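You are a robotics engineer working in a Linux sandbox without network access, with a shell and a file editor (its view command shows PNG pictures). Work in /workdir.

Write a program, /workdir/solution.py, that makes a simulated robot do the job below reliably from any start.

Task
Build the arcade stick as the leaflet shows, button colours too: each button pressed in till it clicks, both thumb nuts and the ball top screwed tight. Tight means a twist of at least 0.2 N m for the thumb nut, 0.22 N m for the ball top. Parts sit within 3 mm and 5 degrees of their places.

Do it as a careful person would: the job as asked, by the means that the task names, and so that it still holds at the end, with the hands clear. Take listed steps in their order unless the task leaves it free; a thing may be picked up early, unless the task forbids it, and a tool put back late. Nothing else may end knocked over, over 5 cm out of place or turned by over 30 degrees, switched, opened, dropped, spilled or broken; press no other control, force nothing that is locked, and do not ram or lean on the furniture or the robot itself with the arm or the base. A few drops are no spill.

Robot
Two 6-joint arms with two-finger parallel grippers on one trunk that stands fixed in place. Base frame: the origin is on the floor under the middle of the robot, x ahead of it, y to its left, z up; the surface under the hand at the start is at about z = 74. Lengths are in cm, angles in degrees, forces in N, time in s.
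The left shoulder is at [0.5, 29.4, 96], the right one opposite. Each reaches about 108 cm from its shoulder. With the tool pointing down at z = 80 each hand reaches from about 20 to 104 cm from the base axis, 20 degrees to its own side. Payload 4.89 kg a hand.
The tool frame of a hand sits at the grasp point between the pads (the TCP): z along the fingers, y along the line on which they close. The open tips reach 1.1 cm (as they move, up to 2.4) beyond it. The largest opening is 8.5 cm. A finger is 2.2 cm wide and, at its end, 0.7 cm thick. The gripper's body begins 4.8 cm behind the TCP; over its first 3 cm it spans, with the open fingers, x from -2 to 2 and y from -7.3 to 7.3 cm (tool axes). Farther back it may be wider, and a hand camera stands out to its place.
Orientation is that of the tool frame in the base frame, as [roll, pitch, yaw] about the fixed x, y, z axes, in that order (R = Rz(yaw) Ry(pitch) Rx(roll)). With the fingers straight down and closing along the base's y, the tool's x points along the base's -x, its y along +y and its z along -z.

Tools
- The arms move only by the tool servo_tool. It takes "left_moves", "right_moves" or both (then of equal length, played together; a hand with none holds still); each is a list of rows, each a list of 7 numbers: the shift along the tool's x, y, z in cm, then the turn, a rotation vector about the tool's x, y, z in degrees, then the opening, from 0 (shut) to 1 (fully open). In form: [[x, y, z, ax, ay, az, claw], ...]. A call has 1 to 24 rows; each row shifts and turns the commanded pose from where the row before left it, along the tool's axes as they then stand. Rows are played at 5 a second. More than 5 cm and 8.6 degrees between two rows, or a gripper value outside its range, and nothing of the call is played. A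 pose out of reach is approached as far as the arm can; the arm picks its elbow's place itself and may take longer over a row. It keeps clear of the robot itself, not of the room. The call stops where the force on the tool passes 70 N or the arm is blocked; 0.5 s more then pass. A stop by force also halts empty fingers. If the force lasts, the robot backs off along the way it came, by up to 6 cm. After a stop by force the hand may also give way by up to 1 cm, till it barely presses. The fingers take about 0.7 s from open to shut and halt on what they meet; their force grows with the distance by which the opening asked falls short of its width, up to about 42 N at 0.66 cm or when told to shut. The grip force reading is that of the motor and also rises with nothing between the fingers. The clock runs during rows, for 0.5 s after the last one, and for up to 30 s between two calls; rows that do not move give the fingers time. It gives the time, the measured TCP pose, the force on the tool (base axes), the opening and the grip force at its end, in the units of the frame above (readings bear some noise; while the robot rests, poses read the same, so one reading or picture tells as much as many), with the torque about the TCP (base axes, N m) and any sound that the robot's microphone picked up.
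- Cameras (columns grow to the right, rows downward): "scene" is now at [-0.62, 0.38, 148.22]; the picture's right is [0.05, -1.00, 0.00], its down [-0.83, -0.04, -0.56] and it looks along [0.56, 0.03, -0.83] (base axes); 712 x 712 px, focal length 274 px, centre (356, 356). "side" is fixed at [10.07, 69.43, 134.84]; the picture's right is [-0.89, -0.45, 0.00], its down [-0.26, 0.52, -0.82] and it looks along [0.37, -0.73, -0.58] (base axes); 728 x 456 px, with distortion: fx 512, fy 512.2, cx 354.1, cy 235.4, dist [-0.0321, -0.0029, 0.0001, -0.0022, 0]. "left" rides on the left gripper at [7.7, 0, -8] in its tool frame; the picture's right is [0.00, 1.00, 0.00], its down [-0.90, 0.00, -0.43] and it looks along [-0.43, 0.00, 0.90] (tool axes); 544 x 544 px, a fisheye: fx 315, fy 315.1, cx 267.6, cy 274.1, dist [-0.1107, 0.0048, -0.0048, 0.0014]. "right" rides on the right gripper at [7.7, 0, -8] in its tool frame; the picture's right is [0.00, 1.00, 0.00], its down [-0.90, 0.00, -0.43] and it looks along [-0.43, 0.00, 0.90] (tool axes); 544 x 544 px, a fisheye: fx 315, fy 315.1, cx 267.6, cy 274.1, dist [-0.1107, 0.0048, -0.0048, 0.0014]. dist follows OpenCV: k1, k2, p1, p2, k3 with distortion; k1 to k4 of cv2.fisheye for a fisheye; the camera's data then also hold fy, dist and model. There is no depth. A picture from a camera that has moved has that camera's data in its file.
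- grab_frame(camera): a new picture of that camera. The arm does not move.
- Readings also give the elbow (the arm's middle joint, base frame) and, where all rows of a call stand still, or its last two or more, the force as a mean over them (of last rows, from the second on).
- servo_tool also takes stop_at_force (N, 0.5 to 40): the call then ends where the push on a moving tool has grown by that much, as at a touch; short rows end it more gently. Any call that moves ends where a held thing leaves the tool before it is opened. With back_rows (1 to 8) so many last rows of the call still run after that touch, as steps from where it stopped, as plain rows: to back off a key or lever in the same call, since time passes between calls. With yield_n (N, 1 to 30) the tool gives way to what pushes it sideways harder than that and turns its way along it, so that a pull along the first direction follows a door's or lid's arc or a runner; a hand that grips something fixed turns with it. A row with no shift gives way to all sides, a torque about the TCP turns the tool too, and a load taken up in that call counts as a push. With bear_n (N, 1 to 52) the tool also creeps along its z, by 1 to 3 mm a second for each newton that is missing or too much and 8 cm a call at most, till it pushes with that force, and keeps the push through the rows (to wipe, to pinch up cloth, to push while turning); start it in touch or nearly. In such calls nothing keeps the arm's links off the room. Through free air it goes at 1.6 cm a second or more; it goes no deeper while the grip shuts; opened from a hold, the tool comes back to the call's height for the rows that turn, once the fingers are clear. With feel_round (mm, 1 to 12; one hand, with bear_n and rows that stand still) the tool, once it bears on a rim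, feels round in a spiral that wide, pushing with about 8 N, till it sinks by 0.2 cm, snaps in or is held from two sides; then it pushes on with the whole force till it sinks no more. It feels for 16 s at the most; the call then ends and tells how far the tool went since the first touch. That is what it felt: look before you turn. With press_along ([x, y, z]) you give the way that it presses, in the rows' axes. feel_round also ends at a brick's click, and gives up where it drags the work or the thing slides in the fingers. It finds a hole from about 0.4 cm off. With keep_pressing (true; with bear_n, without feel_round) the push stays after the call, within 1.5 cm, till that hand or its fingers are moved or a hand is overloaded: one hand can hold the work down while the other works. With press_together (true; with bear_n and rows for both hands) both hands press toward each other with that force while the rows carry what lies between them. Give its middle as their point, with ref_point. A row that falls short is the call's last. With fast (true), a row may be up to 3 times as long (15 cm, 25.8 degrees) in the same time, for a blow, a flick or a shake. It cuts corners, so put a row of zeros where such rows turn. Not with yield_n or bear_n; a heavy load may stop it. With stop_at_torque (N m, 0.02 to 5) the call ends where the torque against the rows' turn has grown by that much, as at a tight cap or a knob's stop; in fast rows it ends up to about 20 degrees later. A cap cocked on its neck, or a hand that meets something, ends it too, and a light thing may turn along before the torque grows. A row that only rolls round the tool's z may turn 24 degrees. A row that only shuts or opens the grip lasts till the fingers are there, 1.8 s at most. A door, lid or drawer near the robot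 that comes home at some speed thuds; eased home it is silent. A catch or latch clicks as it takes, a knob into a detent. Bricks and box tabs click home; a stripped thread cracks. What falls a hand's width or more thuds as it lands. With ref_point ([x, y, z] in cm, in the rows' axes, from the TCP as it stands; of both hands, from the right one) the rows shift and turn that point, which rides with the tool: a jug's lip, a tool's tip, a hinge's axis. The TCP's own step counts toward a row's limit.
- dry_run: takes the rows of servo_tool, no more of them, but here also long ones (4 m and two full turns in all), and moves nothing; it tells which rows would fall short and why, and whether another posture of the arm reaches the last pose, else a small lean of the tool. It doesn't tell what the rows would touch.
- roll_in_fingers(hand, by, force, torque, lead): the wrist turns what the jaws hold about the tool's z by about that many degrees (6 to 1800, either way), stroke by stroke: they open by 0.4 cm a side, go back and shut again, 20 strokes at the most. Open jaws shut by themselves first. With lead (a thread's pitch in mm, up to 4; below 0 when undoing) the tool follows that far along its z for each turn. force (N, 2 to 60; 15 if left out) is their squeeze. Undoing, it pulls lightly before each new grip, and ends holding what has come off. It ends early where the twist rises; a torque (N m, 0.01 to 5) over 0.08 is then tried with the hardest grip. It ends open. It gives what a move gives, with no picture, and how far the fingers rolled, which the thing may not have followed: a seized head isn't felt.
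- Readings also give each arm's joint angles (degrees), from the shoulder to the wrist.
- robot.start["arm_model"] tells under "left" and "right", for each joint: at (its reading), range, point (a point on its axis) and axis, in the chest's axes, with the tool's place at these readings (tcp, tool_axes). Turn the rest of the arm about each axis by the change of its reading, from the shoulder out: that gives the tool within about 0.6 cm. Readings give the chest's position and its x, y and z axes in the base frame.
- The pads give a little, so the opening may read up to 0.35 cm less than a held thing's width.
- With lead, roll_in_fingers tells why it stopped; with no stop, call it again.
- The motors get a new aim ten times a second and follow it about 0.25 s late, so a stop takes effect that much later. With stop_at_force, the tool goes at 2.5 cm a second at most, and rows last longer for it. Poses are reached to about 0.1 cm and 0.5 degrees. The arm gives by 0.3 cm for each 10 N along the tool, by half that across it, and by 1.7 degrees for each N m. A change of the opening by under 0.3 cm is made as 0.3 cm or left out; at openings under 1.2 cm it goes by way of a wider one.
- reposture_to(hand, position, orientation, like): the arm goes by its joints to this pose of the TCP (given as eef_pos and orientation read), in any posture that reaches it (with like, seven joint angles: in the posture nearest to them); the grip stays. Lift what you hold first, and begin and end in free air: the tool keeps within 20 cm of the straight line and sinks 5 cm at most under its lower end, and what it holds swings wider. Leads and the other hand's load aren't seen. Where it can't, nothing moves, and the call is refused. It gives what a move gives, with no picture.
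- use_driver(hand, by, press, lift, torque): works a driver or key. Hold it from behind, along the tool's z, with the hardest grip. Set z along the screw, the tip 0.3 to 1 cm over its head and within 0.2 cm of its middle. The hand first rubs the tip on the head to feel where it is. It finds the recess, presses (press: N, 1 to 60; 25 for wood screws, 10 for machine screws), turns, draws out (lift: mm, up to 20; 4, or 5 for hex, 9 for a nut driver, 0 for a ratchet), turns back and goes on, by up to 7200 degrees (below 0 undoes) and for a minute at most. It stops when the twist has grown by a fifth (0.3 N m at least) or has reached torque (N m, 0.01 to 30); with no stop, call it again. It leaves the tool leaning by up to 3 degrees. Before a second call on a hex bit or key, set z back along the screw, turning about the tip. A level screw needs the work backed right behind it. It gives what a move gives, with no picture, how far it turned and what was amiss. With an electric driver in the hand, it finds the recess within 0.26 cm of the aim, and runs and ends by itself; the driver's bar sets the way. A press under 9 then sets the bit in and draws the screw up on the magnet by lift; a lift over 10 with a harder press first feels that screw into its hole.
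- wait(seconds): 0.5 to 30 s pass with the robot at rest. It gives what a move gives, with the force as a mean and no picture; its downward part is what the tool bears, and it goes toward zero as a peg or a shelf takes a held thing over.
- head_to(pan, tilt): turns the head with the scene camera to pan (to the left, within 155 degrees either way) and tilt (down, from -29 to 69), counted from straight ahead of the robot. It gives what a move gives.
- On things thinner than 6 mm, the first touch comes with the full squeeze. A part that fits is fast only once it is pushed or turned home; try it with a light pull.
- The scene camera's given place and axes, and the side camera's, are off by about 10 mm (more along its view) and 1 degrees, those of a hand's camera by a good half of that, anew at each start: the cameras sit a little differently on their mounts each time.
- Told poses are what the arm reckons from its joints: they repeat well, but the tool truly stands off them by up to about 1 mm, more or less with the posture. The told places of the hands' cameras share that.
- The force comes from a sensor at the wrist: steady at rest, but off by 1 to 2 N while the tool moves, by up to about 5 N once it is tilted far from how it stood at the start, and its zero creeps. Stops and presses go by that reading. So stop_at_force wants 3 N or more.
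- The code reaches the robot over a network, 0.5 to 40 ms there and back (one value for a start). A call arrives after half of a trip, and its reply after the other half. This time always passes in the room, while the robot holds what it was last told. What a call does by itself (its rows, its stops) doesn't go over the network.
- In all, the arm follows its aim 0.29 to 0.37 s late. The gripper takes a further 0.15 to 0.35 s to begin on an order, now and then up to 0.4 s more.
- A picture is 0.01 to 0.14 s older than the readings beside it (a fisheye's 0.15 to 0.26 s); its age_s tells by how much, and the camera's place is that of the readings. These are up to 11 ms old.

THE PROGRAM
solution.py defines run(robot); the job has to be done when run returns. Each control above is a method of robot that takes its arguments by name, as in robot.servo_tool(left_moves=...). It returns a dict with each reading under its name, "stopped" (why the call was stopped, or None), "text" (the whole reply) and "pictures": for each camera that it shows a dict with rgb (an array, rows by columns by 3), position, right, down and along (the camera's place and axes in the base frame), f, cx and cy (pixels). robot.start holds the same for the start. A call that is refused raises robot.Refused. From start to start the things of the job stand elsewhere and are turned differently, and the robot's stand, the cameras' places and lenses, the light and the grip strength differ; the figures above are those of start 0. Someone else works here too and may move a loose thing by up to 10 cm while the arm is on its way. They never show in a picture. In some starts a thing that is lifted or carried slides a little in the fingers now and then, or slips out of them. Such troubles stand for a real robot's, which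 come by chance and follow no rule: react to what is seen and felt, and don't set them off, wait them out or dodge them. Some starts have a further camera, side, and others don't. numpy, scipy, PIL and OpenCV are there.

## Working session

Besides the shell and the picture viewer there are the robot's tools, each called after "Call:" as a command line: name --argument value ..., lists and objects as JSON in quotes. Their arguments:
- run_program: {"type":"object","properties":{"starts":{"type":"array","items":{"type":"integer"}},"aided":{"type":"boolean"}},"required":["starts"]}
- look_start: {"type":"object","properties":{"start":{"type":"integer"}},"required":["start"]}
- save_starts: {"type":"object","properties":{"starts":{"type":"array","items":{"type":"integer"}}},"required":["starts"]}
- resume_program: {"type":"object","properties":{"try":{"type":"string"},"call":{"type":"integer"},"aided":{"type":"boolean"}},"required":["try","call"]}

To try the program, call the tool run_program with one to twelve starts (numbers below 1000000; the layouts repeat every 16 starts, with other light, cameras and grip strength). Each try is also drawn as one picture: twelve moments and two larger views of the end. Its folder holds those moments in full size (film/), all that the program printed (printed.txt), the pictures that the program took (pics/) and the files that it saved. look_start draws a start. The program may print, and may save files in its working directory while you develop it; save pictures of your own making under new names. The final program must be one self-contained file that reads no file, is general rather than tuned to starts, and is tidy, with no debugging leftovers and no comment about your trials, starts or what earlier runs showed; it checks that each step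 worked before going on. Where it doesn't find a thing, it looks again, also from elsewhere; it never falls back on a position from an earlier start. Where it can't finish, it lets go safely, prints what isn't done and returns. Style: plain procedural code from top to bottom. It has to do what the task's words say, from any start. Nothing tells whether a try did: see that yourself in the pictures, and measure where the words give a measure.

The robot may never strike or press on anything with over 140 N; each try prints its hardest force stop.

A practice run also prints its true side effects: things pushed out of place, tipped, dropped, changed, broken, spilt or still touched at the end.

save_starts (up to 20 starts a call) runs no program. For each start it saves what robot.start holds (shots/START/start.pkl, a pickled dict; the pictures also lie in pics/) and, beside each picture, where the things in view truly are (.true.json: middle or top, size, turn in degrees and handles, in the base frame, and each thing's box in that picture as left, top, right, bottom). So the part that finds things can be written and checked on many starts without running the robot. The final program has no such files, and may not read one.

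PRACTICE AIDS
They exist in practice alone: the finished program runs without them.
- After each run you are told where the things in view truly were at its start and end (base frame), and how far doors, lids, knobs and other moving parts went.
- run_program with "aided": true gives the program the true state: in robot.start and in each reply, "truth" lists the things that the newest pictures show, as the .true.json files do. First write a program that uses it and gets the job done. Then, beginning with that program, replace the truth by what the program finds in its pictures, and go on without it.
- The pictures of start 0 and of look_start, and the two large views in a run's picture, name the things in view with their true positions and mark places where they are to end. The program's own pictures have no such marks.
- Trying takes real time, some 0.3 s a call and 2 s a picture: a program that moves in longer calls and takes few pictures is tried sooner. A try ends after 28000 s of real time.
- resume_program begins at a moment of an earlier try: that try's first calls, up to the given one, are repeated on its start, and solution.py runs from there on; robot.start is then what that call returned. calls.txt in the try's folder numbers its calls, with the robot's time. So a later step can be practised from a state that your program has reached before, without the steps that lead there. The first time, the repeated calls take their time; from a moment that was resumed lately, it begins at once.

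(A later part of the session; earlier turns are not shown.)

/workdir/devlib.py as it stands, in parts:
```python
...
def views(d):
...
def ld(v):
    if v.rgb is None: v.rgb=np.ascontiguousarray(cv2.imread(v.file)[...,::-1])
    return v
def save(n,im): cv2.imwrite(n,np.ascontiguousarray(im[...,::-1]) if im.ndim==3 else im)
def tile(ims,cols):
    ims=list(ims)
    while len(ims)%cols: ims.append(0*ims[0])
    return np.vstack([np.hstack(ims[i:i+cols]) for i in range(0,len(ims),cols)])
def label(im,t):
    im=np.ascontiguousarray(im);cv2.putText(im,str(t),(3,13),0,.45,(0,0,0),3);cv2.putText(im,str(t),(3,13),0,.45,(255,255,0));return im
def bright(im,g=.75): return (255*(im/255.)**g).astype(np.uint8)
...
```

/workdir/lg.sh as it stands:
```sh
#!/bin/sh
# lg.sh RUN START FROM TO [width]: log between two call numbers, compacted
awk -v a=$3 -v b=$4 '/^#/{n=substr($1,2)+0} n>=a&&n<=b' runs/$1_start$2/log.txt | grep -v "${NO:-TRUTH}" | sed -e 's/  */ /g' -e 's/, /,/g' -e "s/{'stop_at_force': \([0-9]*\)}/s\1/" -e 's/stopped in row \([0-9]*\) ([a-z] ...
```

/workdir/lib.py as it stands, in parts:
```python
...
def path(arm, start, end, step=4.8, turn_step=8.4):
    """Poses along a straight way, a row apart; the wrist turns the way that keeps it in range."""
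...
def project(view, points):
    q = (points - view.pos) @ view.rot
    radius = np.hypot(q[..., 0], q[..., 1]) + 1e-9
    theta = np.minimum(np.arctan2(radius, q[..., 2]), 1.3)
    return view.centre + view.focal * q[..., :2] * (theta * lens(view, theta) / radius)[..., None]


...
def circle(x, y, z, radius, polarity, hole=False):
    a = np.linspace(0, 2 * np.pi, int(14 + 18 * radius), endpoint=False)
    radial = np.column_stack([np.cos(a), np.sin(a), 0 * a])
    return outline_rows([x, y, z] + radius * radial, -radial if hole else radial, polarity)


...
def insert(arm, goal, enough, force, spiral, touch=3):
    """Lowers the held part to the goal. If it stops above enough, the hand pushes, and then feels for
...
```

Call:
run_program --starts '[149,150,151,152,153,154,155,156,157,158,159,162]' --aided true

```text
start 149: the program ran to its end; ended at 1439 s after 654 calls; force stops 0; side effects: none; picture: runs/029_start149/film.png
truly, at the start (base frame, cm): encoder board middle [48.0, 7.0, 75.2], turned -93.0 degrees; lever unit middle [50.0, 19.5, 78.6], turned -90.0 degrees; top panel middle [61.5, 35.5, 76.6], turned 0.0 degrees; shaft sleeve middle [54.7, 10.4, 76.2], turned 63.0 degrees; dust washer middle [54.2, -21.5, 75.7], turned -90.0 degrees; thumb nut middle [49.1, -1.0, 75.3], turned 57.0 degrees; thumb nut middle [42.6, 4.5, 74.8], turned -88.0 degrees; ball top middle [44.7, -14.8, 76.3], turned 122.0 degrees; blue arcade button middle [66.6, -15.0, 76.0], turned -90.0 degrees; blue arcade button middle [47.7, -25.5, 76.0], turned 140.0 degrees; red arcade button middle [70.1, -5.9, 76.0], turned -178.0 degrees; red arcade button middle [52.1, -14.6, 76.0], turned 103.0 degrees; yellow arcade button middle [82.2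, -22.5, 75.4], turned 136.0 degrees; yellow arcade button middle [60.4, -8.5, 76.0], turned -90.0 degrees; green arcade button middle [66.6, -21.5, 76.0], turned -90.0 degrees; green arcade button middle [76.1, -12.0, 76.0], turned 103.0 degrees
truly, at the end (base frame, cm): encoder board middle [66.0, 6.1, 76.4], turned -90.0 degrees; lever unit middle [65.5, 17.5, 79.3], turned -89.0 degrees; top panel middle [66.0, 10.0, 79.5], turned -90.0 degrees; shaft sleeve middle [65.5, 17.6, 80.8], turned 22.0 degrees; dust washer middle [65.5, 17.5, 79.8], turned -102.0 degrees; thumb nut middle [72.3, -0.8, 80.4], turned -1.0 degrees; thumb nut middle [59.7, 20.8, 80.4], turned -143.0 degrees; ball top middle [65.5, 17.5, 84.0], turned -151.0 degrees; blue arcade button middle [66.0, 11.8, 79.1], turned -99.0 degrees; blue arcade button middle [62.1, 11.8, 79.1], turned 136.0 degrees; red arcade button middle [67.4, 8.0, 79.1], turned 100.0 degrees; red arcade button middle [63.5, 8.0, 79.1], turned 81.0 degrees; yellow arcade button middle [63.4, 4.2, 79.1], turned 135.0 degrees; yellow arcade button middle [67.3, 4.2, 79.1], turned -137.0 degrees; green arcade button middle [62.6, 0.4, 79.1], turned -99.0 degrees; green arcade button middle [66.5, 0.4, 79.1], turned 95.0 degrees
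[#654] The arcade stick is built.
[#654] cpu 64 s, real 1618 s

start 150: the program ran to its end; ended at 1464 s after 630 calls; force stops 0; side effects: none; picture: runs/029_start150/film.png
truly, at the start (base frame, cm): encoder board middle [40.0, 8.5, 75.2], turned -90.0 degrees; lever unit middle [41.8, 16.9, 78.6], turned 79.0 degrees; top panel middle [51.5, 35.5, 76.6], turned 0.0 degrees; shaft sleeve middle [44.1, 5.1, 76.2], turned 72.0 degrees; dust washer middle [44.2, -21.5, 75.7], turned -90.0 degrees; thumb nut middle [33.8, 3.5, 75.3], turned -33.0 degrees; thumb nut middle [35.3, -5.0, 75.3], turned -118.0 degrees; ball top middle [37.3, -12.9, 76.3], turned -171.0 degrees; blue arcade button middle [56.6, -15.0, 76.0], turned -90.0 degrees; blue arcade button middle [43.1, -28.6, 76.0], turned -67.0 degrees; red arcade button middle [64.5, -9.7, 76.0], turned -173.0 degrees; red arcade button middle [50.4, -15.0, 76.0], turned -90.0 degrees; yellow arcade button middle [65.9, -22.4, 76.0], turned 86.0 degrees; yellow arcade button middle [50.4, -8.5, 76.0], turned -90.0 degrees; green arcade button middle [56.6, -21.5, 76.0], turned -90.0 degrees; green arcade button middle [62.8, -15.0, 76.0], turned -90.0 degrees
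truly, at the end (base frame, cm): encoder board middle [56.0, 6.0, 76.4], turned -90.0 degrees; lever unit middle [55.5, 17.5, 79.3], turned -179.0 degrees; top panel middle [56.0, 10.0, 79.5], turned -90.0 degrees; shaft sleeve middle [55.5, 17.5, 80.8], turned 52.0 degrees; dust washer middle [55.5, 17.5, 79.8], turned -100.0 degrees; thumb nut middle [49.7, 20.8, 80.4], turned -103.0 degrees; thumb nut middle [62.3, -0.8, 80.4], turned 174.0 degrees; ball top middle [55.5, 17.5, 84.0], turned -128.0 degrees; blue arcade button middle [56.0, 11.8, 79.1], turned -100.0 degrees; blue arcade button middle [52.1, 11.8, 79.1], turned -86.0 degrees; red arcade button middle [57.4, 8.0, 79.1], turned 167.0 degrees; red arcade button middle [53.5, 8.0, 79.1], turned -111.0 degrees; yellow arcade button middle [53.5, 4.2, 79.1], turned 27.0 degrees; yellow arcade button middle [57.4, 4.2, 79.1], turned -134.0 degrees; green arcade button middle [56.6, 0.4, 79.1], turned -100.0 degrees; green arcade button middle [52.7, 0.4, 79.1], turned -102.0 degrees
[#630] The arcade stick is built.
[#630] cpu 75 s, real 1609 s

start 151: the program ran to its end; ended at 1453 s after 658 calls; force stops 0; side effects: none; picture: runs/029_start151/film.png
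truly, at the start (base frame, cm): encoder board middle [32.1, 9.7, 75.2], turned 56.0 degrees; lever unit middle [31.0, 21.5, 78.6], turned 99.0 degrees; top panel middle [41.5, 35.5, 76.6], turned 0.0 degrees; shaft sleeve middle [23.8, -10.4, 76.2], turned -66.0 degrees; dust washer middle [34.2, -21.5, 75.7], turned -90.0 degrees; thumb nut middle [33.4, -3.6, 75.3], turned 71.0 degrees; thumb nut middle [25.5, -4.5, 75.3], turned 42.0 degrees; ball top middle [28.0, -15.0, 76.6], turned -90.0 degrees; blue arcade button middle [46.6, -15.0, 76.0], turned -90.0 degrees; blue arcade button middle [25.4, -20.7, 76.0], turned -118.0 degrees; red arcade button middle [53.8, -5.6, 76.0], turned 5.0 degrees; red arcade button middle [40.4, -15.0, 76.0], turned -90.0 degrees; yellow arcade button middle [61.5, -21.5, 75.4], turned 149.0 degrees; yellow arcade button middle [40.9, -6.5, 76.0], turned -154.0 degrees; green arcade button middle [46.6, -21.5, 76.0], turned -90.0 degrees; green arcade button middle [52.8, -15.0, 76.0], turned -90.0 degrees
truly, at the end (base frame, cm): encoder board middle [45.9, 6.0, 76.4], turned -90.0 degrees; lever unit middle [45.5, 17.5, 79.3], turned 90.0 degrees; top panel middle [45.9, 9.9, 79.5], turned -90.0 degrees; shaft sleeve middle [45.4, 17.4, 80.8], turned -106.0 degrees; dust washer middle [45.4, 17.4, 79.8], turned -101.0 degrees; thumb nut middle [39.7, 20.8, 80.4], turned 3.0 degrees; thumb nut middle [52.2, -0.8, 80.4], turned -25.0 degrees; ball top middle [45.5, 17.5, 84.0], turned -8.0 degrees; blue arcade button middle [42.0, 11.8, 79.1], turned -110.0 degrees; blue arcade button middle [45.9, 11.7, 79.1], turned -151.0 degrees; red arcade button middle [47.3, 7.9, 79.1], turned -82.0 degrees; red arcade button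 middle [43.4, 8.0, 79.1], turned -112.0 degrees; yellow arcade button middle [43.4, 4.2, 79.1], turned 136.0 degrees; yellow arcade button middle [47.3, 4.1, 79.1], turned 126.0 degrees; green arcade button middle [42.6, 0.4, 79.1], turned -115.0 degrees; green arcade button middle [46.5, 0.3, 79.1], turned -111.0 degrees
[#456] green button: the fingers did not shut on the button
[#658] The arcade stick is built.
[#658] cpu 75 s, real 1666 s

start 152: the program ran to its end; ended at 1624 s after 732 calls; force stops 0; side effects: none; picture: runs/029_start152/film.png
truly, at the start (base frame, cm): encoder board middle [30.3, 7.1, 75.2], turned 96.0 degrees; lever unit middle [25.6, 22.2, 78.6], turned -33.0 degrees; top panel middle [41.5, 35.5, 76.6], turned 0.0 degrees; shaft sleeve middle [58.2, -0.1, 74.6], turned -100.0 degrees; dust washer middle [34.2, -21.5, 75.7], turned -90.0 degrees; thumb nut middle [40.5, -5.6, 75.3], turned -41.0 degrees; thumb nut middle [29.0, -0.3, 75.3], turned -161.0 degrees; ball top middle [24.7, -12.3, 76.3], turned 135.0 degrees; blue arcade button middle [46.6, -15.0, 76.0], turned -90.0 degrees; blue arcade button middle [23.7, -21.8, 76.0], turned 103.0 degrees; red arcade button middle [40.8, -11.3, 76.0], turned 101.0 degrees; red arcade button middle [40.8, -16.4, 76.0], turned -176.0 degrees; yellow arcade button middle [55.4, -21.6, 76.0], turned 145.0 degrees; yellow arcade button middle [22.5, 7.2, 75.8], turned 95.0 degrees; green arcade button middle [46.6, -21.5, 76.0], turned -90.0 degrees; green arcade button middle [57.5, -15.4, 75.8], turned 165.0 degrees
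truly, at the end (base frame, cm): encoder board middle [46.0, 6.0, 76.4], turned -90.0 degrees; lever unit middle [45.5, 17.5, 79.3], turned 1.0 degrees; top panel middle [46.0, 10.0, 79.5], turned -90.0 degrees; shaft sleeve middle [45.5, 17.5, 80.8], turned 68.0 degrees; dust washer middle [45.5, 17.5, 79.8], turned -101.0 degrees; thumb nut middle [39.7, 20.8, 80.4], turned -156.0 degrees; thumb nut middle [52.3, -0.8, 80.4], turned 135.0 degrees; ball top middle [45.5, 17.5, 84.0], turned -109.0 degrees; blue arcade button middle [46.0, 11.8, 79.1], turned -112.0 degrees; blue arcade button middle [42.1, 11.8, 79.1], turned 115.0 degrees; red arcade button middle [47.4, 8.0, 79.1], turned 50.0 degrees; red arcade button middle [43.5, 8.0, 79.1], turned 165.0 degrees; yellow arcade button middle [43.4, 4.2, 79.1], turned 135.0 degrees; yellow arcade button middle [47.3, 4.2, 79.1], turned 134.0 degrees; green arcade button middle [42.6, 0.4, 79.1], turned -99.0 degrees; green arcade button middle [46.5, 0.4, 79.1], turned -172.0 degrees
[#732] The arcade stick is built.
[#732] cpu 93 s, real 1766 s

start 153: the program ran to its end; ended at 1426 s after 624 calls; force stops 0; side effects: none; picture: runs/029_start153/film.png
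truly, at the start (base frame, cm): encoder board middle [37.0, -0.4, 75.2], turned 160.0 degrees; lever unit middle [32.7, 16.9, 78.6], turned -89.0 degrees; top panel middle [46.5, 30.5, 76.6], turned 0.0 degrees; shaft sleeve middle [33.0, -13.5, 76.2], turned -90.0 degrees; dust washer middle [39.2, -26.5, 75.7], turned -90.0 degrees; thumb nut middle [40.0, -15.2, 75.3], turned -106.0 degrees; thumb nut middle [37.4, -6.8, 75.3], turned -134.0 degrees; ball top middle [28.9, -17.9, 76.3], turned -25.0 degrees; blue arcade button middle [51.6, -20.0, 76.0], turned -90.0 degrees; blue arcade button middle [34.4, -32.9, 76.0], turned -67.0 degrees; red arcade button middle [57.8, -13.5, 76.0], turned -90.0 degrees; red arcade button middle [39.0, -20.6, 76.0], turned -27.0 degrees; yellow arcade button middle [53.3, -34.7, 76.0], turned -90.0 degrees; yellow arcade button middle [45.4, -13.5, 76.0], turned -90.0 degrees; green arcade button middle [51.6, -26.5, 76.0], turned -90.0 degrees; green arcade button middle [59.4, -19.9, 76.0], turned -3.0 degrees
truly, at the end (base frame, cm): encoder board middle [51.0, 1.0, 76.4], turned -90.0 degrees; lever unit middle [50.5, 12.5, 79.3], turned -89.0 degrees; top panel middle [51.0, 5.0, 79.5], turned -90.0 degrees; shaft sleeve middle [50.5, 12.5, 80.8], turned -119.0 degrees; dust washer middle [50.5, 12.5, 79.8], turned -90.0 degrees; thumb nut middle [44.7, 15.8, 80.4], turned -167.0 degrees; thumb nut middle [57.3, -5.8, 80.4], turned 167.0 degrees; ball top middle [50.5, 12.5, 84.0], turned 60.0 degrees; blue arcade button middle [47.1, 6.8, 79.1], turned -99.0 degrees; blue arcade button middle [51.0, 6.8, 79.1], turned -56.0 degrees; red arcade button middle [48.4, 3.0, 79.1], turned -46.0 degrees; red arcade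 button middle [52.3, 3.0, 79.1], turned -38.0 degrees; yellow arcade button middle [48.4, -0.8, 79.1], turned -81.0 degrees; yellow arcade button middle [52.3, -0.8, 79.1], turned -137.0 degrees; green arcade button middle [51.5, -4.6, 79.1], turned -90.0 degrees; green arcade button middle [47.6, -4.6, 79.1], turned -10.0 degrees
[#624] The arcade stick is built.
[#624] cpu 73 s, real 1569 s

start 154: the program ran to its end; ended at 1589 s after 757 calls; force stops 0; side effects: none; picture: runs/029_start154/film.png
truly, at the start (base frame, cm): encoder board middle [30.0, 8.5, 75.2], turned -90.0 degrees; lever unit middle [26.1, 17.5, 78.6], turned -31.0 degrees; top panel middle [41.5, 35.5, 76.6], turned 0.0 degrees; shaft sleeve middle [25.8, 8.2, 76.2], turned -32.0 degrees; dust washer middle [34.2, -21.5, 75.7], turned -90.0 degrees; thumb nut middle [22.6, -4.7, 74.9], turned -149.0 degrees; thumb nut middle [27.8, -4.2, 75.3], turned -123.0 degrees; ball top middle [28.0, -15.0, 76.6], turned -90.0 degrees; blue arcade button middle [46.6, -15.0, 76.0], turned -90.0 degrees; blue arcade button middle [46.9, -29.6, 76.0], turned 13.0 degrees; red arcade button middle [51.7, -9.2, 76.0], turned -47.0 degrees; red arcade button middle [40.4, -15.0, 76.0], turned -90.0 degrees; yellow arcade button middle [62.2, -20.1, 75.4], turned -180.0 degrees; yellow arcade button middle [40.4, -8.5, 76.0], turned -90.0 degrees; green arcade button middle [46.6, -21.5, 76.0], turned -90.0 degrees; green arcade button middle [52.8, -15.0, 76.0], turned -90.0 degrees
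truly, at the end (base frame, cm): encoder board middle [46.0, 6.1, 76.4], turned -90.0 degrees; lever unit middle [45.5, 17.5, 79.3], turned 1.0 degrees; top panel middle [46.0, 10.0, 79.5], turned -91.0 degrees; shaft sleeve middle [45.5, 17.5, 80.8], turned -83.0 degrees; dust washer middle [45.5, 17.5, 79.8], turned -102.0 degrees; thumb nut middle [52.2, -0.8, 80.4], turned 147.0 degrees; thumb nut middle [39.7, 20.8, 80.4], turned 178.0 degrees; ball top middle [45.5, 17.5, 84.0], turned -4.0 degrees; blue arcade button middle [46.0, 11.8, 79.1], turned -112.0 degrees; blue arcade button middle [42.1, 11.8, 79.1], turned 9.0 degrees; red arcade button middle [47.4, 8.0, 79.1], turned -118.0 degrees; red arcade button middle [43.5, 8.0, 79.1], turned -112.0 degrees; yellow arcade button middle [43.4, 4.2, 79.1], turned 169.0 degrees; yellow arcade button middle [47.3, 4.2, 79.1], turned -136.0 degrees; green arcade button middle [42.6, 0.4, 79.1], turned -100.0 degrees; green arcade button middle [46.5, 0.4, 79.1], turned -112.0 degrees
[#215] thumb nut: the fingers did not shut on the thumb nut
[#757] The arcade stick is built.
[#757] cpu 91 s, real 1775 s

start 155: the program ran to its end; ended at 1483 s after 654 calls; force stops 0; side effects: none; picture: runs/029_start155/film.png
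truly, at the start (base frame, cm): encoder board middle [40.0, 8.5, 75.2], turned -90.0 degrees; lever unit middle [38.8, 20.2, 78.6], turned 20.0 degrees; top panel middle [51.5, 35.5, 76.6], turned 0.0 degrees; shaft sleeve middle [33.8, -14.1, 76.2], turned 132.0 degrees; dust washer middle [44.2, -21.5, 75.7], turned -90.0 degrees; thumb nut middle [37.6, -12.7, 75.3], turned 175.0 degrees; thumb nut middle [34.2, 10.1, 75.3], turned 127.0 degrees; ball top middle [43.5, -14.0, 76.3], turned 80.0 degrees; blue arcade button middle [56.6, -15.0, 76.0], turned -90.0 degrees; blue arcade button middle [37.6, -28.2, 76.0], turned 172.0 degrees; red arcade button middle [64.3, -6.8, 76.0], turned 131.0 degrees; red arcade button middle [49.3, -14.1, 76.0], turned 138.0 degrees; yellow arcade button middle [67.6, -23.3, 75.7], turned -154.0 degrees; yellow arcade button middle [43.6, -1.9, 76.0], turned -111.0 degrees; green arcade button middle [56.6, -21.5, 76.0], turned -90.0 degrees; green arcade button middle [62.8, -15.0, 76.0], turned -90.0 degrees
truly, at the end (base frame, cm): encoder board middle [56.0, 6.0, 76.4], turned -90.0 degrees; lever unit middle [55.5, 17.5, 79.3], turned 91.0 degrees; top panel middle [55.9, 10.0, 79.5], turned -90.0 degrees; shaft sleeve middle [55.5, 17.5, 80.8], turned 103.0 degrees; dust washer middle [55.5, 17.5, 79.8], turned -101.0 degrees; thumb nut middle [62.3, -0.8, 80.4], turned 78.0 degrees; thumb nut middle [49.7, 20.8, 80.4], turned 47.0 degrees; ball top middle [55.5, 17.5, 84.0], turned 169.0 degrees; blue arcade button middle [55.9, 11.8, 79.1], turned -99.0 degrees; blue arcade button middle [52.0, 11.8, 79.1], turned 141.0 degrees; red arcade button middle [53.4, 8.0, 79.1], turned 163.0 degrees; red arcade button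 middle [57.3, 8.0, 79.1], turned 116.0 degrees; yellow arcade button middle [53.4, 4.2, 79.1], turned -150.0 degrees; yellow arcade button middle [57.3, 4.2, 79.1], turned -141.0 degrees; green arcade button middle [56.5, 0.4, 79.1], turned -99.0 degrees; green arcade button middle [52.6, 0.4, 79.1], turned -102.0 degrees
[#654] The arcade stick is built.
[#654] cpu 69 s, real 1647 s

start 156: the program ran to its end; ended at 1547 s after 677 calls; force stops 0; side effects: none; picture: runs/029_start156/film.png
truly, at the start (base frame, cm): encoder board middle [40.0, 8.5, 75.2], turned -90.0 degrees; lever unit middle [37.0, 18.3, 78.6], turned -69.0 degrees; top panel middle [51.5, 35.5, 76.6], turned 0.0 degrees; shaft sleeve middle [32.8, 9.4, 75.6], turned 115.0 degrees; dust washer middle [44.2, -21.5, 75.7], turned -90.0 degrees; thumb nut middle [33.0, -7.5, 75.0], turned 164.0 degrees; thumb nut middle [38.8, 1.5, 75.3], turned 175.0 degrees; ball top middle [34.8, -13.1, 76.3], turned -109.0 degrees; blue arcade button middle [56.6, -15.0, 76.0], turned -90.0 degrees; blue arcade button middle [31.2, -20.0, 75.6], turned -96.0 degrees; red arcade button middle [64.3, -6.0, 76.0], turned 156.0 degrees; red arcade button middle [50.4, -15.0, 76.0], turned -90.0 degrees; yellow arcade button middle [72.3, -21.0, 75.4], turned -122.0 degrees; yellow arcade button middle [49.8, -6.6, 76.0], turned -99.0 degrees; green arcade button middle [56.6, -21.5, 76.0], turned -90.0 degrees; green arcade button middle [65.7, -13.0, 76.0], turned 60.0 degrees
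truly, at the end (base frame, cm): encoder board middle [56.0, 6.0, 76.4], turned -90.0 degrees; lever unit middle [55.5, 17.5, 79.3], turned -89.0 degrees; top panel middle [56.0, 10.0, 79.5], turned -90.0 degrees; shaft sleeve middle [55.5, 17.5, 80.8], turned 66.0 degrees; dust washer middle [55.5, 17.5, 79.8], turned -100.0 degrees; thumb nut middle [62.3, -0.8, 80.4], turned -173.0 degrees; thumb nut middle [49.7, 20.8, 80.4], turned 106.0 degrees; ball top middle [55.5, 17.5, 84.0], turned -1.0 degrees; blue arcade button middle [52.1, 11.9, 79.1], turned -99.0 degrees; blue arcade button middle [56.0, 11.8, 79.1], turned -44.0 degrees; red arcade button middle [53.5, 8.0, 79.1], turned 79.0 degrees; red arcade button middle [57.4, 8.0, 79.1], turned -111.0 degrees; yellow arcade button middle [53.4, 4.2, 79.1], turned -135.0 degrees; yellow arcade button middle [57.3, 4.2, 79.1], turned -172.0 degrees; green arcade button middle [56.5, 0.4, 79.1], turned -100.0 degrees; green arcade button middle [52.6, 0.4, 79.1], turned 45.0 degrees
[#677] The arcade stick is built.
[#677] cpu 77 s, real 1694 s

start 157: the program ran to its end; ended at 1562 s after 773 calls; force stops 0; side effects: none; picture: runs/029_start157/film.png
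truly, at the start (base frame, cm): encoder board middle [30.0, 8.5, 75.2], turned -90.0 degrees; lever unit middle [32.9, 17.5, 78.6], turned -173.0 degrees; top panel middle [41.5, 35.5, 76.6], turned 0.0 degrees; shaft sleeve middle [42.5, -4.4, 76.2], turned -175.0 degrees; dust washer middle [34.2, -21.5, 75.7], turned -90.0 degrees; thumb nut middle [35.0, 1.1, 75.3], turned -110.0 degrees; thumb nut middle [39.3, -9.6, 75.3], turned -80.0 degrees; ball top middle [23.7, 6.9, 76.3], turned -14.0 degrees; blue arcade button middle [49.5, -15.4, 76.0], turned -60.0 degrees; blue arcade button middle [26.1, -24.8, 76.0], turned -131.0 degrees; red arcade button middle [52.8, -8.5, 76.0], turned -90.0 degrees; red arcade button middle [25.0, -8.1, 76.0], turned -8.0 degrees; yellow arcade button middle [52.4, -29.4, 76.0], turned 147.0 degrees; yellow arcade button middle [34.4, -5.1, 76.0], turned 176.0 degrees; green arcade button middle [46.6, -21.5, 76.0], turned -90.0 degrees; green arcade button middle [57.7, -16.6, 75.7], turned 1.0 degrees
truly, at the end (base frame, cm): encoder board middle [45.9, 6.1, 76.4], turned -90.0 degrees; lever unit middle [45.4, 17.5, 79.3], turned -179.0 degrees; top panel middle [45.9, 10.0, 79.5], turned -90.0 degrees; shaft sleeve middle [45.4, 17.5, 80.8], turned 85.0 degrees; dust washer middle [45.4, 17.5, 79.8], turned -102.0 degrees; thumb nut middle [52.2, -0.8, 80.4], turned -142.0 degrees; thumb nut middle [39.7, 20.8, 80.4], turned -135.0 degrees; ball top middle [45.4, 17.5, 84.0], turned 35.0 degrees; blue arcade button middle [45.9, 11.8, 79.1], turned -81.0 degrees; blue arcade button middle [42.0, 11.8, 79.1], turned -135.0 degrees; red arcade button middle [43.4, 8.0, 79.1], turned -50.0 degrees; red arcade button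 middle [47.3, 8.0, 79.1], turned -47.0 degrees; yellow arcade button middle [43.4, 4.2, 79.1], turned 107.0 degrees; yellow arcade button middle [47.3, 4.2, 79.1], turned 135.0 degrees; green arcade button middle [42.5, 0.4, 79.1], turned -100.0 degrees; green arcade button middle [46.4, 0.4, 79.1], turned 4.0 degrees
[#271] white button: the small button slipped out of the fingers
[#773] The arcade stick is built.
[#773] cpu 90 s, real 1742 s

start 158: the program ran to its end; ended at 1756 s after 296 calls; force stops 0; side effects: none; picture: runs/029_start158/film.png
truly, at the start (base frame, cm): encoder board middle [35.0, 8.5, 75.2], turned -90.0 degrees; lever unit middle [35.0, 19.5, 78.6], turned -90.0 degrees; top panel middle [46.5, 35.5, 76.6], turned 0.0 degrees; shaft sleeve middle [30.2, -14.8, 76.2], turned 129.0 degrees; dust washer middle [39.2, -21.5, 75.7], turned -90.0 degrees; thumb nut middle [39.5, 8.7, 75.3], turned -7.0 degrees; thumb nut middle [28.0, 7.8, 75.1], turned 56.0 degrees; ball top middle [29.5, -1.5, 76.3], turned 68.0 degrees; blue arcade button middle [51.6, -15.0, 76.0], turned -90.0 degrees; blue arcade button middle [30.2, -24.5, 76.0], turned 125.0 degrees; red arcade button middle [57.6, -6.0, 76.0], turned 2.0 degrees; red arcade button middle [57.5, -14.1, 76.0], turned 12.0 degrees; yellow arcade button middle [56.2, -29.3, 76.0], turned -26.0 degrees; yellow arcade button middle [39.4, -2.7, 76.0], turned -34.0 degrees; green arcade button middle [51.6, -21.5, 76.0], turned -90.0 degrees; green arcade button middle [38.2, -8.7, 76.0], turned 85.0 degrees
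truly, at the end (base frame, cm): encoder board middle [51.0, 6.0, 76.4], turned -90.0 degrees; lever unit middle [50.5, 17.5, 79.3], turned -90.0 degrees; top panel middle [51.0, 10.0, 79.5], turned -90.0 degrees; shaft sleeve middle [30.2, -14.8, 76.2], turned 129.0 degrees; dust washer middle [39.2, -21.5, 75.7], turned -90.0 degrees; thumb nut middle [44.7, 20.8, 80.4], turned 76.0 degrees; thumb nut middle [27.9, 7.8, 75.0], turned 56.0 degrees; ball top middle [29.5, -1.5, 76.3], turned 68.0 degrees; blue arcade button middle [51.6, -15.0, 76.0], turned -90.0 degrees; blue arcade button middle [30.2, -24.5, 76.0], turned 125.0 degrees; red arcade button middle [57.6, -6.0, 76.0], turned 2.0 degrees; red arcade button middle [57.5, -14.1, 76.0], turned 12.0 degrees; yellow arcade button middle [56.2, -29.3, 76.0], turned -26.0 degrees; yellow arcade button middle [39.4, -2.7, 76.0], turned -34.0 degrees; green arcade button middle [51.6, -21.5, 76.0], turned -90.0 degrees; green arcade button middle [38.2, -8.7, 76.0], turned 85.0 degrees
[#166] thumb nut: the thumb nut slipped out of the fingers
[#196] thumb nut: the thumb nut did not get tight
[#221] thumb nut: the thumb nut did not get tight
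[#246] thumb nut: the thumb nut did not get tight
[#271] thumb nut: the thumb nut did not get tight
[#296] thumb nut: the thumb nut did not get tight
[#296] Not done: thumb nut, thumb nut, white button, black button, white button, blue button, red button, yellow button, green button, blue button, red button, yellow button, green button, check the buttons, shaft sleeve, dust washer, ball top, clear the way
[#296] cpu 30 s, real 2248 s

start 159: the program ran to its end; ended at 1553 s after 667 calls; force stops 0; side effects: none; picture: runs/029_start159/film.png
truly, at the start (base frame, cm): encoder board middle [35.5, 5.7, 75.2], turned 109.0 degrees; lever unit middle [35.0, 20.8, 78.6], turned -35.0 degrees; top panel middle [51.5, 35.5, 76.6], turned 0.0 degrees; shaft sleeve middle [45.8, -11.0, 76.2], turned 8.0 degrees; dust washer middle [44.2, -21.5, 75.7], turned -90.0 degrees; thumb nut middle [39.3, -16.8, 75.3], turned 131.0 degrees; thumb nut middle [45.4, 6.8, 75.3], turned -178.0 degrees; ball top middle [44.8, -6.7, 76.3], turned -101.0 degrees; blue arcade button middle [56.6, -15.0, 76.0], turned -90.0 degrees; blue arcade button middle [37.0, -24.7, 76.0], turned 152.0 degrees; red arcade button middle [64.8, -6.7, 76.0], turned 38.0 degrees; red arcade button middle [50.4, -15.0, 76.0], turned -90.0 degrees; yellow arcade button middle [64.1, -28.7, 76.0], turned -98.0 degrees; yellow arcade button middle [50.4, -8.5, 76.0], turned -90.0 degrees; green arcade button middle [56.6, -21.5, 76.0], turned -90.0 degrees; green arcade button middle [62.8, -15.0, 76.0], turned -90.0 degrees
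truly, at the end (base frame, cm): encoder board middle [56.0, 6.0, 76.4], turned -90.0 degrees; lever unit middle [55.5, 17.5, 79.3], turned 1.0 degrees; top panel middle [56.0, 10.0, 79.5], turned -91.0 degrees; shaft sleeve middle [55.5, 17.5, 80.8], turned 63.0 degrees; dust washer middle [55.5, 17.5, 79.8], turned -103.0 degrees; thumb nut middle [62.3, -0.8, 80.4], turned 141.0 degrees; thumb nut middle [49.7, 20.8, 80.4], turned 151.0 degrees; ball top middle [55.5, 17.5, 84.0], turned -25.0 degrees; blue arcade button middle [52.1, 11.8, 79.1], turned -103.0 degrees; blue arcade button middle [56.0, 11.8, 79.1], turned 140.0 degrees; red arcade button middle [53.5, 8.0, 79.1], turned 64.0 degrees; red arcade button middle [57.4, 8.0, 79.1], turned -101.0 degrees; yellow arcade button middle [53.4, 4.2, 79.1], turned -155.0 degrees; yellow arcade button middle [57.3, 4.2, 79.1], turned -134.0 degrees; green arcade button middle [52.6, 0.4, 79.1], turned -100.0 degrees; green arcade button middle [56.5, 0.4, 79.1], turned -99.0 degrees
[#70] encoder board: the fingers did not shut on the encoder board
[#667] The arcade stick is built.
[#667] cpu 78 s, real 1727 s

start 162: the program ran to its end; ended at 1672 s after 760 calls; force stops 0; side effects: none; picture: runs/029_start162/film.png
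truly, at the start (base frame, cm): encoder board middle [43.5, 9.0, 75.2], turned -110.0 degrees; lever unit middle [43.3, 21.3, 78.6], turned 75.0 degrees; top panel middle [51.5, 35.5, 76.6], turned 0.0 degrees; shaft sleeve middle [31.9, -12.0, 74.6], turned -86.0 degrees; dust washer middle [44.2, -21.5, 75.7], turned -90.0 degrees; thumb nut middle [32.9, -6.3, 75.0], turned 36.0 degrees; thumb nut middle [37.0, -1.0, 75.3], turned -90.0 degrees; ball top middle [34.4, -20.1, 76.3], turned -110.0 degrees; blue arcade button middle [45.4, -15.0, 76.0], turned 88.0 degrees; blue arcade button middle [41.9, -31.2, 75.7], turned 172.0 degrees; red arcade button middle [60.9, -11.7, 76.0], turned 163.0 degrees; red arcade button middle [34.7, 6.2, 76.0], turned -167.0 degrees; yellow arcade button middle [68.8, -28.0, 75.6], turned -125.0 degrees; yellow arcade button middle [48.6, -6.8, 76.0], turned -95.0 degrees; green arcade button middle [56.6, -18.8, 76.0], turned -15.0 degrees; green arcade button middle [54.0, -12.8, 76.0], turned -117.0 degrees
truly, at the end (base frame, cm): encoder board middle [56.0, 6.0, 76.4], turned -90.0 degrees; lever unit middle [55.5, 17.5, 79.3], turned 91.0 degrees; top panel middle [56.0, 10.0, 79.5], turned -90.0 degrees; shaft sleeve middle [55.5, 17.5, 80.8], turned -104.0 degrees; dust washer middle [55.5, 17.5, 79.8], turned -102.0 degrees; thumb nut middle [62.3, -0.8, 80.4], turned 39.0 degrees; thumb nut middle [49.7, 20.8, 80.4], turned -146.0 degrees; ball top middle [55.5, 17.5, 84.0], turned 150.0 degrees; blue arcade button middle [56.0, 11.8, 79.1], turned 65.0 degrees; blue arcade button middle [52.1, 11.8, 79.1], turned 172.0 degrees; red arcade button middle [53.5, 8.0, 79.1], turned 143.0 degrees; red arcade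 button middle [57.4, 8.0, 79.1], turned 143.0 degrees; yellow arcade button middle [53.5, 4.2, 79.1], turned 62.0 degrees; yellow arcade button middle [57.4, 4.2, 79.1], turned -147.0 degrees; green arcade button middle [52.7, 0.4, 79.1], turned -28.0 degrees; green arcade button middle [56.6, 0.4, 79.1], turned -135.0 degrees
[#760] The arcade stick is built.
[#760] cpu 96 s, real 1984 s
```

```bash
cd /workdir; NO=XX ./lg.sh 029 158 145 225 260 | grep -v " dry \| pic "
```

```text
#145 206 R move<travel<survey [37.96,4.99,93.29] y-179 g 8.52 0.1 
#148 208 R move<travel<survey [37.97,-15.98,93.27] y-179 g 8.52 0.1 
#151 210 R move<travel<survey [62.0,-18.11,93.29] y-179 g 8.52 0.2 
#154 213 R move<travel<survey [62.98,6.04,93.22] y-179 g 8.52 0.1 
 = find_leaflet <survey [[19.8,15.4,-5.3],[-25.8,27.1,21.9]]
#155 STEP mount_nut [(-10.8,-6.3)]
#157 217 R move<travel<look_closely [39.34,8.82,86.65] y-171 g 8.52 0.0 
#159 219 R move<travel<look_closely [39.34,8.73,86.67] y-101 Tz -0.02 g 8.52 0.1 
 = recognise <find_round want yellow near [39.3 8.6]: yellow thumb nut [39.46,8.74,75.18] rv[-0.0,0.0,0.0] sup 0.85 n155 tilt 0 2.0s
 = choose_grip <fetch_round [39.46,8.74,77.44] rv[15.7,-179.3,-0.0] gap 4.0 room 0.74 cost 0.0
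#163 225 R move<travel<grasp [39.52,8.74,85.58] y-170 g 4.0 0.0 
#164 229 R feel_down<grasp<fetch_round s5 [39.49,8.69,77.41] y-169 g 4.0 0.0 
#165 231 R set_gap<grasp<fetch_round [39.5,8.69,77.42] y-169 g 2.6 38.3 
 TRUTH thumb nut [39.5,8.7,75.3] y-7 t1
#166 234 R move<travel<carry [44.59,20.61,85.19] y179 g 0.0 29.7 stopped in row 10 (right hand): the held thing left the tool; the commanded pose is now the measured one
 TRUTH thumb nut [39.3,15.7,75.3] y-175 t180
!!!! thumb nut: the thumb nut slipped out of the fingers
#167 235 R set_gap<release<recover [44.63,20.59,85.2] y179 g 0.81 0.1 
#168 236 R move<release<recover [44.66,20.61,89.24] y179 g 0.81 0.0 
#168 STEP mount_nut [(-10.8,-6.3)]
#169 238 R move<grip_again<screw_on [44.55,20.6,89.21] y179 Tz -0.02 g 4.0 0.2 
#170 242 R feel_down<grip_again<screw_on s5 [44.51,20.59,82.61] y179 g 4.0 0.0 
#171 244 R set_gap<grip_again<screw_on [44.48,20.72,82.64] y179 F [-0.4,3.2,0.1] Tz 0.03 g 0.56 36.4 
#172 246 R set_gap<release<grip_again [44.48,20.72,82.63] y179 g 4.0 0.1 
#173 247 R move<release<grip_again [44.55,20.59,86.68] y179 g 4.0 0.1 
#175 249 R move<travel<look_closely [44.5,20.64,88.1] y-167 g 8.52 0.0 
#177 252 R move<travel<look_closely [44.57,20.57,88.1] y-97 g 8.52 0.1 
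 = recognise <find_round want yellow near [44.6 20.6]: None 4.1s
#180 258 R move<travel<look_closely [39.28,15.7,86.6] y-96 g 8.52 0.1 
#182 260 R move<travel<look_closely [39.28,15.7,86.6] y-166 g 8.52 0.0 
 = recognise <find_round want yellow near [39.1 15.5]: yellow thumb nut [39.21,15.69,75.17] rv[-0.0,0.0,-0.0] sup 0.66 n122 tilt 0 1.9s
 = choose_grip <fetch_round [39.21,15.69,77.44] rv[15.7,-179.3,-0.0] gap 4.0 room 0.98 cost 0.0
#186 265 R move<travel<grasp [39.17,15.71,85.65] y-169 g 3.96 0.0 
#187 269 R feel_down<grasp<fetch_round s5 [39.21,15.75,77.44] y-169 Tz 0.02 g 3.96 0.0 
#188 270 R set_gap<grasp<fetch_round [39.21,15.75,77.45] y-169 Tz 0.02 g 2.48 37.8 
 TRUTH thumb nut [39.2,15.8,75.3] y-170 t180
#189 273 R move<travel<carry [44.73,20.82,84.92] y-180 g 2.48 37.6 
 TRUTH thumb nut [44.8,20.9,82.7] y-180 t180
 = fit_flat <see_panel top panel [51.04,10.02,79.72] rv[0.0,0.0,-89.9] sup 0.97 n195 d[0.08,0.02,0.01]
 = fit_held <line_up [44.74,20.85,82.54] rv[-0.2,2.0,0.0] sup 0.48 n35 d[-0.0,0.03,-0.25]
#191 275 R move<line_up<screw_on [44.75,20.71,84.27] y-180 g 2.48 38.1 
 TRUTH thumb nut [44.8,20.8,82.1] y-180 t180
#192 276 R feel_down<insert<screw_on s3 [44.71,20.77,83.49] y-180 Tz 0.02 g 2.48 37.2 TOUCH7
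 TRUTH thumb nut [44.7,20.8,81.3] y-180 t180
 = insert <screw_on 81.11 goal 80.61 enough 81.21
#193 278 R press<screw_on<mount_nut {'bear_n': 6,'press_along': [0.003351599523727082,-0.001815443108774483,0.9999927354470889]} [44.71,20.73,83.04] y-180 g 2.48 37.6 
 TRUTH thumb nut [44.7,20.8,80.9] y-180 t180
#194 342 R screw_on<mount_nut {'by': 1800,'force': 15,'torque': 0.28,'lead': 1.0} [44.61,20.75,83.12] [-179.9,0.8,-100.1] Tz 0.03 g 1.6 38.2 fingers rolled: 640.0 | strokes: 5 | stopped: the grip shut on nothing
 TRUTH thumb nut [44.6,20.8,80.4] y-100 t180; thumb nut [28.0,7.8,75.0] y56 t41
#195 343 R set_gap<release<screw_on [44.61,20.75,83.12] [-179.9,0.8,-100.1] Tz 0.03 g 3.76 0.1 
#196 344 R move<release<screw_on [44.59,20.75,87.12] [-179.9,0.8,-100.1] g 3.76 0.0 
!!!! thumb nut: the thumb nut did not get tight
#196 STEP mount_nut [(-10.8,-6.3)]
#197 346 R move<grip_again<screw_on [44.73,20.78,87.15] y-100 Tz -0.03 g 4.08 0.0 
#198 349 R feel_down<grip_again<screw_on s5 [44.73,20.79,82.54] y-100 Tz 0.02 g 4.08 0.1 
#199 351 R set_gap<grip_again<screw_on [44.72,20.79,82.55] y-100 Tz 0.02 g 2.48 38.0 
 TRUTH thumb nut [44.7,20.8,80.4] y-100 t180
#200 418 R screw_on<mount_nut {'by': 1800,'force': 15,'torque': 0.28,'lead': 1.0} [44.74,20.67,82.49] y80 g 3.8 0.1 fingers rolled: 1080.0 | strokes: 7
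 TRUTH thumb nut [44.8,20.8,80.4] y-99 t180; thumb nut [28.0,7.8,75.0] y56 t40
#201 420 R move<grip_again<screw_on [44.72,20.77,82.48] y80 g 4.08 0.0 
#202 420 R feel_down<grip_again<screw_on s5 [44.74,20.77,82.59] y80 g 4.08 0.0 
#203 422 R set_gap<grip_again<screw_on [44.74,20.77,82.59] y80 g 2.48 38.0 
 TRUTH thumb nut [44.7,20.8,80.4] y-99 t180
#204 486 R screw_on<mount_nut {'by': 1800,'force': 15,'torque': 0.28,'lead': 1.0} [44.74,20.8,82.58] y80 Tz -0.02 g 3.8 0.1 fingers rolled: 900.0 | strokes: 6
 TRUTH thumb nut [44.7,20.8,80.4] y81 t180
#205 487 R move<grip_again<screw_on [44.74,20.72,82.57] y80 g 4.08 0.0 
#206 488 R feel_down<grip_again<screw_on s5 [44.73,20.72,82.56] y80 g 4.08 0.1 
#207 490 R set_gap<grip_again<screw_on [44.73,20.72,82.56] y80 g 2.48 37.6 
#208 554 R screw_on<mount_nut {'by': 1800,'force': 15,'torque': 0.28,'lead': 1.0} [44.71,20.78,82.61] y81 g 3.76 0.0 fingers rolled: 900.0 | strokes: 6
#209 556 R move<grip_again<screw_on [44.73,20.78,82.61] y81 g 4.08 0.2 
#210 556 R feel_down<grip_again<screw_on s5 [44.72,20.78,82.49] y81 g 4.08 0.1 
#211 558 R set_gap<grip_again<screw_on [44.72,20.78,82.5] y81 g 2.48 38.4 
#212 622 R screw_on<mount_nut {'by': 1800,'force': 15,'torque': 0.28,'lead': 1.0} [44.75,20.75,82.37] y81 g 3.8 0.1 fingers rolled: 900.0 | strokes: 6
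 TRUTH thumb nut [28.0,7.8,75.0] y56 t39
#213 624 R move<grip_again<screw_on [44.62,20.73,82.58] y81 g 4.08 0.1 
#214 625 R feel_down<grip_again<screw_on s5 [44.62,20.73,82.58] y81 Tz -0.02 g 4.08 0.1 
#215 626 R set_gap<grip_again<screw_on [44.64,20.73,82.5] y81 g 2.48 37.9 
#216 692 R screw_on<mount_nut {'by': 1800,'force': 15,'torque': 0.28,'lead': 1.0} [44.66,20.78,82.55] y81 g 3.76 0.0 fingers rolled: 900.0 | strokes: 6
#217 693 R move<grip_again<screw_on [44.66,20.78,82.56] y81 Tz 0.02 g 4.08 0.1 
#218 694 R feel_down<grip_again<screw_on s5 [44.66,20.78,82.56] y81 g 4.08 0.0 
#219 695 R set_gap<grip_again<screw_on [44.66,20.78,82.56] y81 g 2.48 37.9 
#220 697 R set_gap<release<screw_on [44.66,20.77,82.56] y81 g 3.76 0.1 
#221 698 R move<release<screw_on [44.64,20.75,86.58] y81 g 3.76 0.1 
!!!! thumb nut: the thumb nut did not get tight
#221 STEP mount_nut [(-10.8,-6.3)]
#222 700 R move<grip_again<screw_on [44.74,20.8,86.59] y81 g 4.08 0.1 
#223 703 R feel_down<grip_again<screw_on s5 [44.78,20.78,82.54] y81 g 4.08 0.0 
#224 704 R set_gap<grip_again<screw_on [44.75,20.78,82.55] y81 g 2.48 37.8 
 TRUTH thumb nut [44.8,20.8,80.4] y-100 t180
#225 769 R screw_on<mount_nut {'by': 1800,'force': 15,'torque': 0.28,'lead': 1.0} [44.72,20.71,82.51] [-179.2,-0.1,81.7] g 3.76 0.1 fingers rolled: 900.0 | strokes: 6
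 TRUTH thumb nut [44.7,20.8,80.4] y82 t180
```

```bash
cd /workdir; ./lg.sh 029 158 155 191 100 | grep " pic "; grep -h "thumb nut [^;]* t1[5-8][0-9]" runs/0*/log.txt -l | xargs -n1 dirname; cat > tmp/n1.py <<'E'
import sys; sys.path.insert(0,'/workdir')
from lib import *
from devlib import *
V=views('runs/029_start158')
ids=[int(a) for a in sys.argv[1:]]
P={0:[39.46,8.74,75.3],1:[39.25,15.7,75.3]}
ims=[]
for k,i in enumerate(ids):
    v=ld(V[i]); p=project(v,np.array(P[k//2] if k<4 else [44.8,20.9,82.7])).astype(int)
    ims.append(label(cv2.resize(bright(v.rgb[p[1]-50:p[1]+50,p[0]-50:p[0]+50][::-1,::-1]),None,fx=4,fy=4,interpolation=cv2.INTER_CUBIC),i))
save('tmp/a.png',tile(ims,3))
E
```

```text
#155 pic 41 survey<take_over
#158 pic 42 look_closely<find_round<fetch_round
#160 pic 43 look_closely<find_round<fetch_round
#176 pic 44 look_closely<find_round<fetch_round
#178 pic 45 look_closely<find_round<fetch_round
#181 pic 46 look_closely<find_round<fetch_round
#183 pic 47 look_closely<find_round<fetch_round
#190 pic 48 line_up<screw_on<mount_nut
runs/018_start115
runs/029_start158
```

```bash
cd /workdir; ./py tmp/n1.py 42 43 46 47 48; grep -n "thumb nut [^;]* t1[5-8][0-9]" runs/018_start115/log.txt | cut -c1-200 | head
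```

```text
216:      TRUTH thumb nut [36.3, 10.0, 75.3] y-63 t180
```

View /workdir/tmp/a.png

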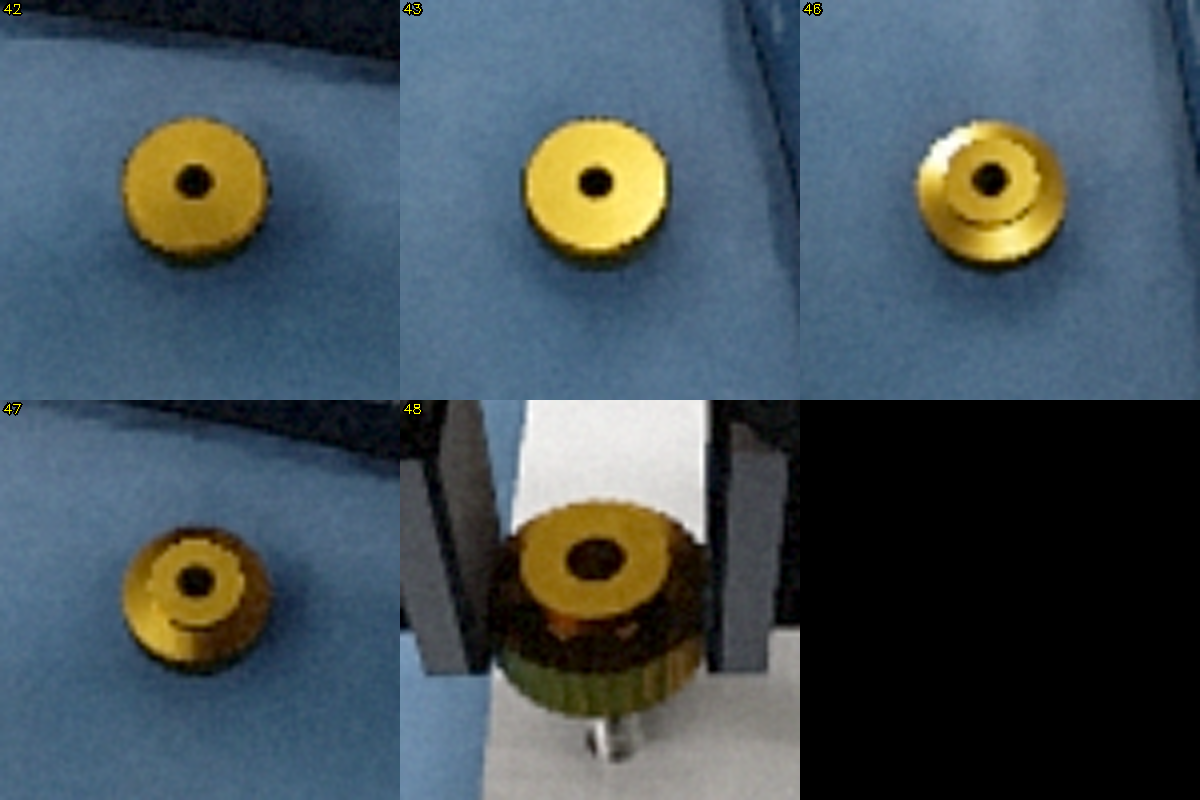

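```bash
cd /workdir; cat > tmp/n2.py <<'E'
import sys; sys.path.insert(0,'/workdir')
from lib import *
from devlib import *
V=views('runs/029_start158')
prof=eval(sys.argv[1])
ims=[]
for i,P in ((46,[39.21,15.69,75.3]),(47,[39.21,15.69,75.3]),(48,[44.74,20.85,82.72])):
    v=ld(V[i]); P=np.array(P); p=project(v,P).astype(int); h=30 if i<48 else 45; sc=600/2/h
    im=cv2.resize(bright(v.rgb[p[1]-h:p[1]+h,p[0]-h:p[0]+h],0.6),(600,600),interpolation=cv2.INTER_CUBIC)
    raw=im.copy()
    for (z,r),c in zip(prof,[(255,0,0),(0,255,0),(0,255,255),(255,0,255),(255,255,255),(255,0,0),(0,255,0)]):
        q=(project(v,circle(0,0,-z,r,0)[:,:3]+P)-(p-h)+.5)*sc
        for x in q: cv2.circle(im,tuple(x.astype(int)),2,c,-1)
    ims+=[raw[::-1,::-1],im[::-1,::-1]]
save('tmp/a.png',tile(ims[0::2]+ims[1::2],3))
E
./py tmp/n2.py "[(-0.7,0.33),(-0.7,0.78),(-0.4,0.74),(-0.1,1.25),(0.48,1.25),(0.7,1.19)]"
```

```text
(no output)
```

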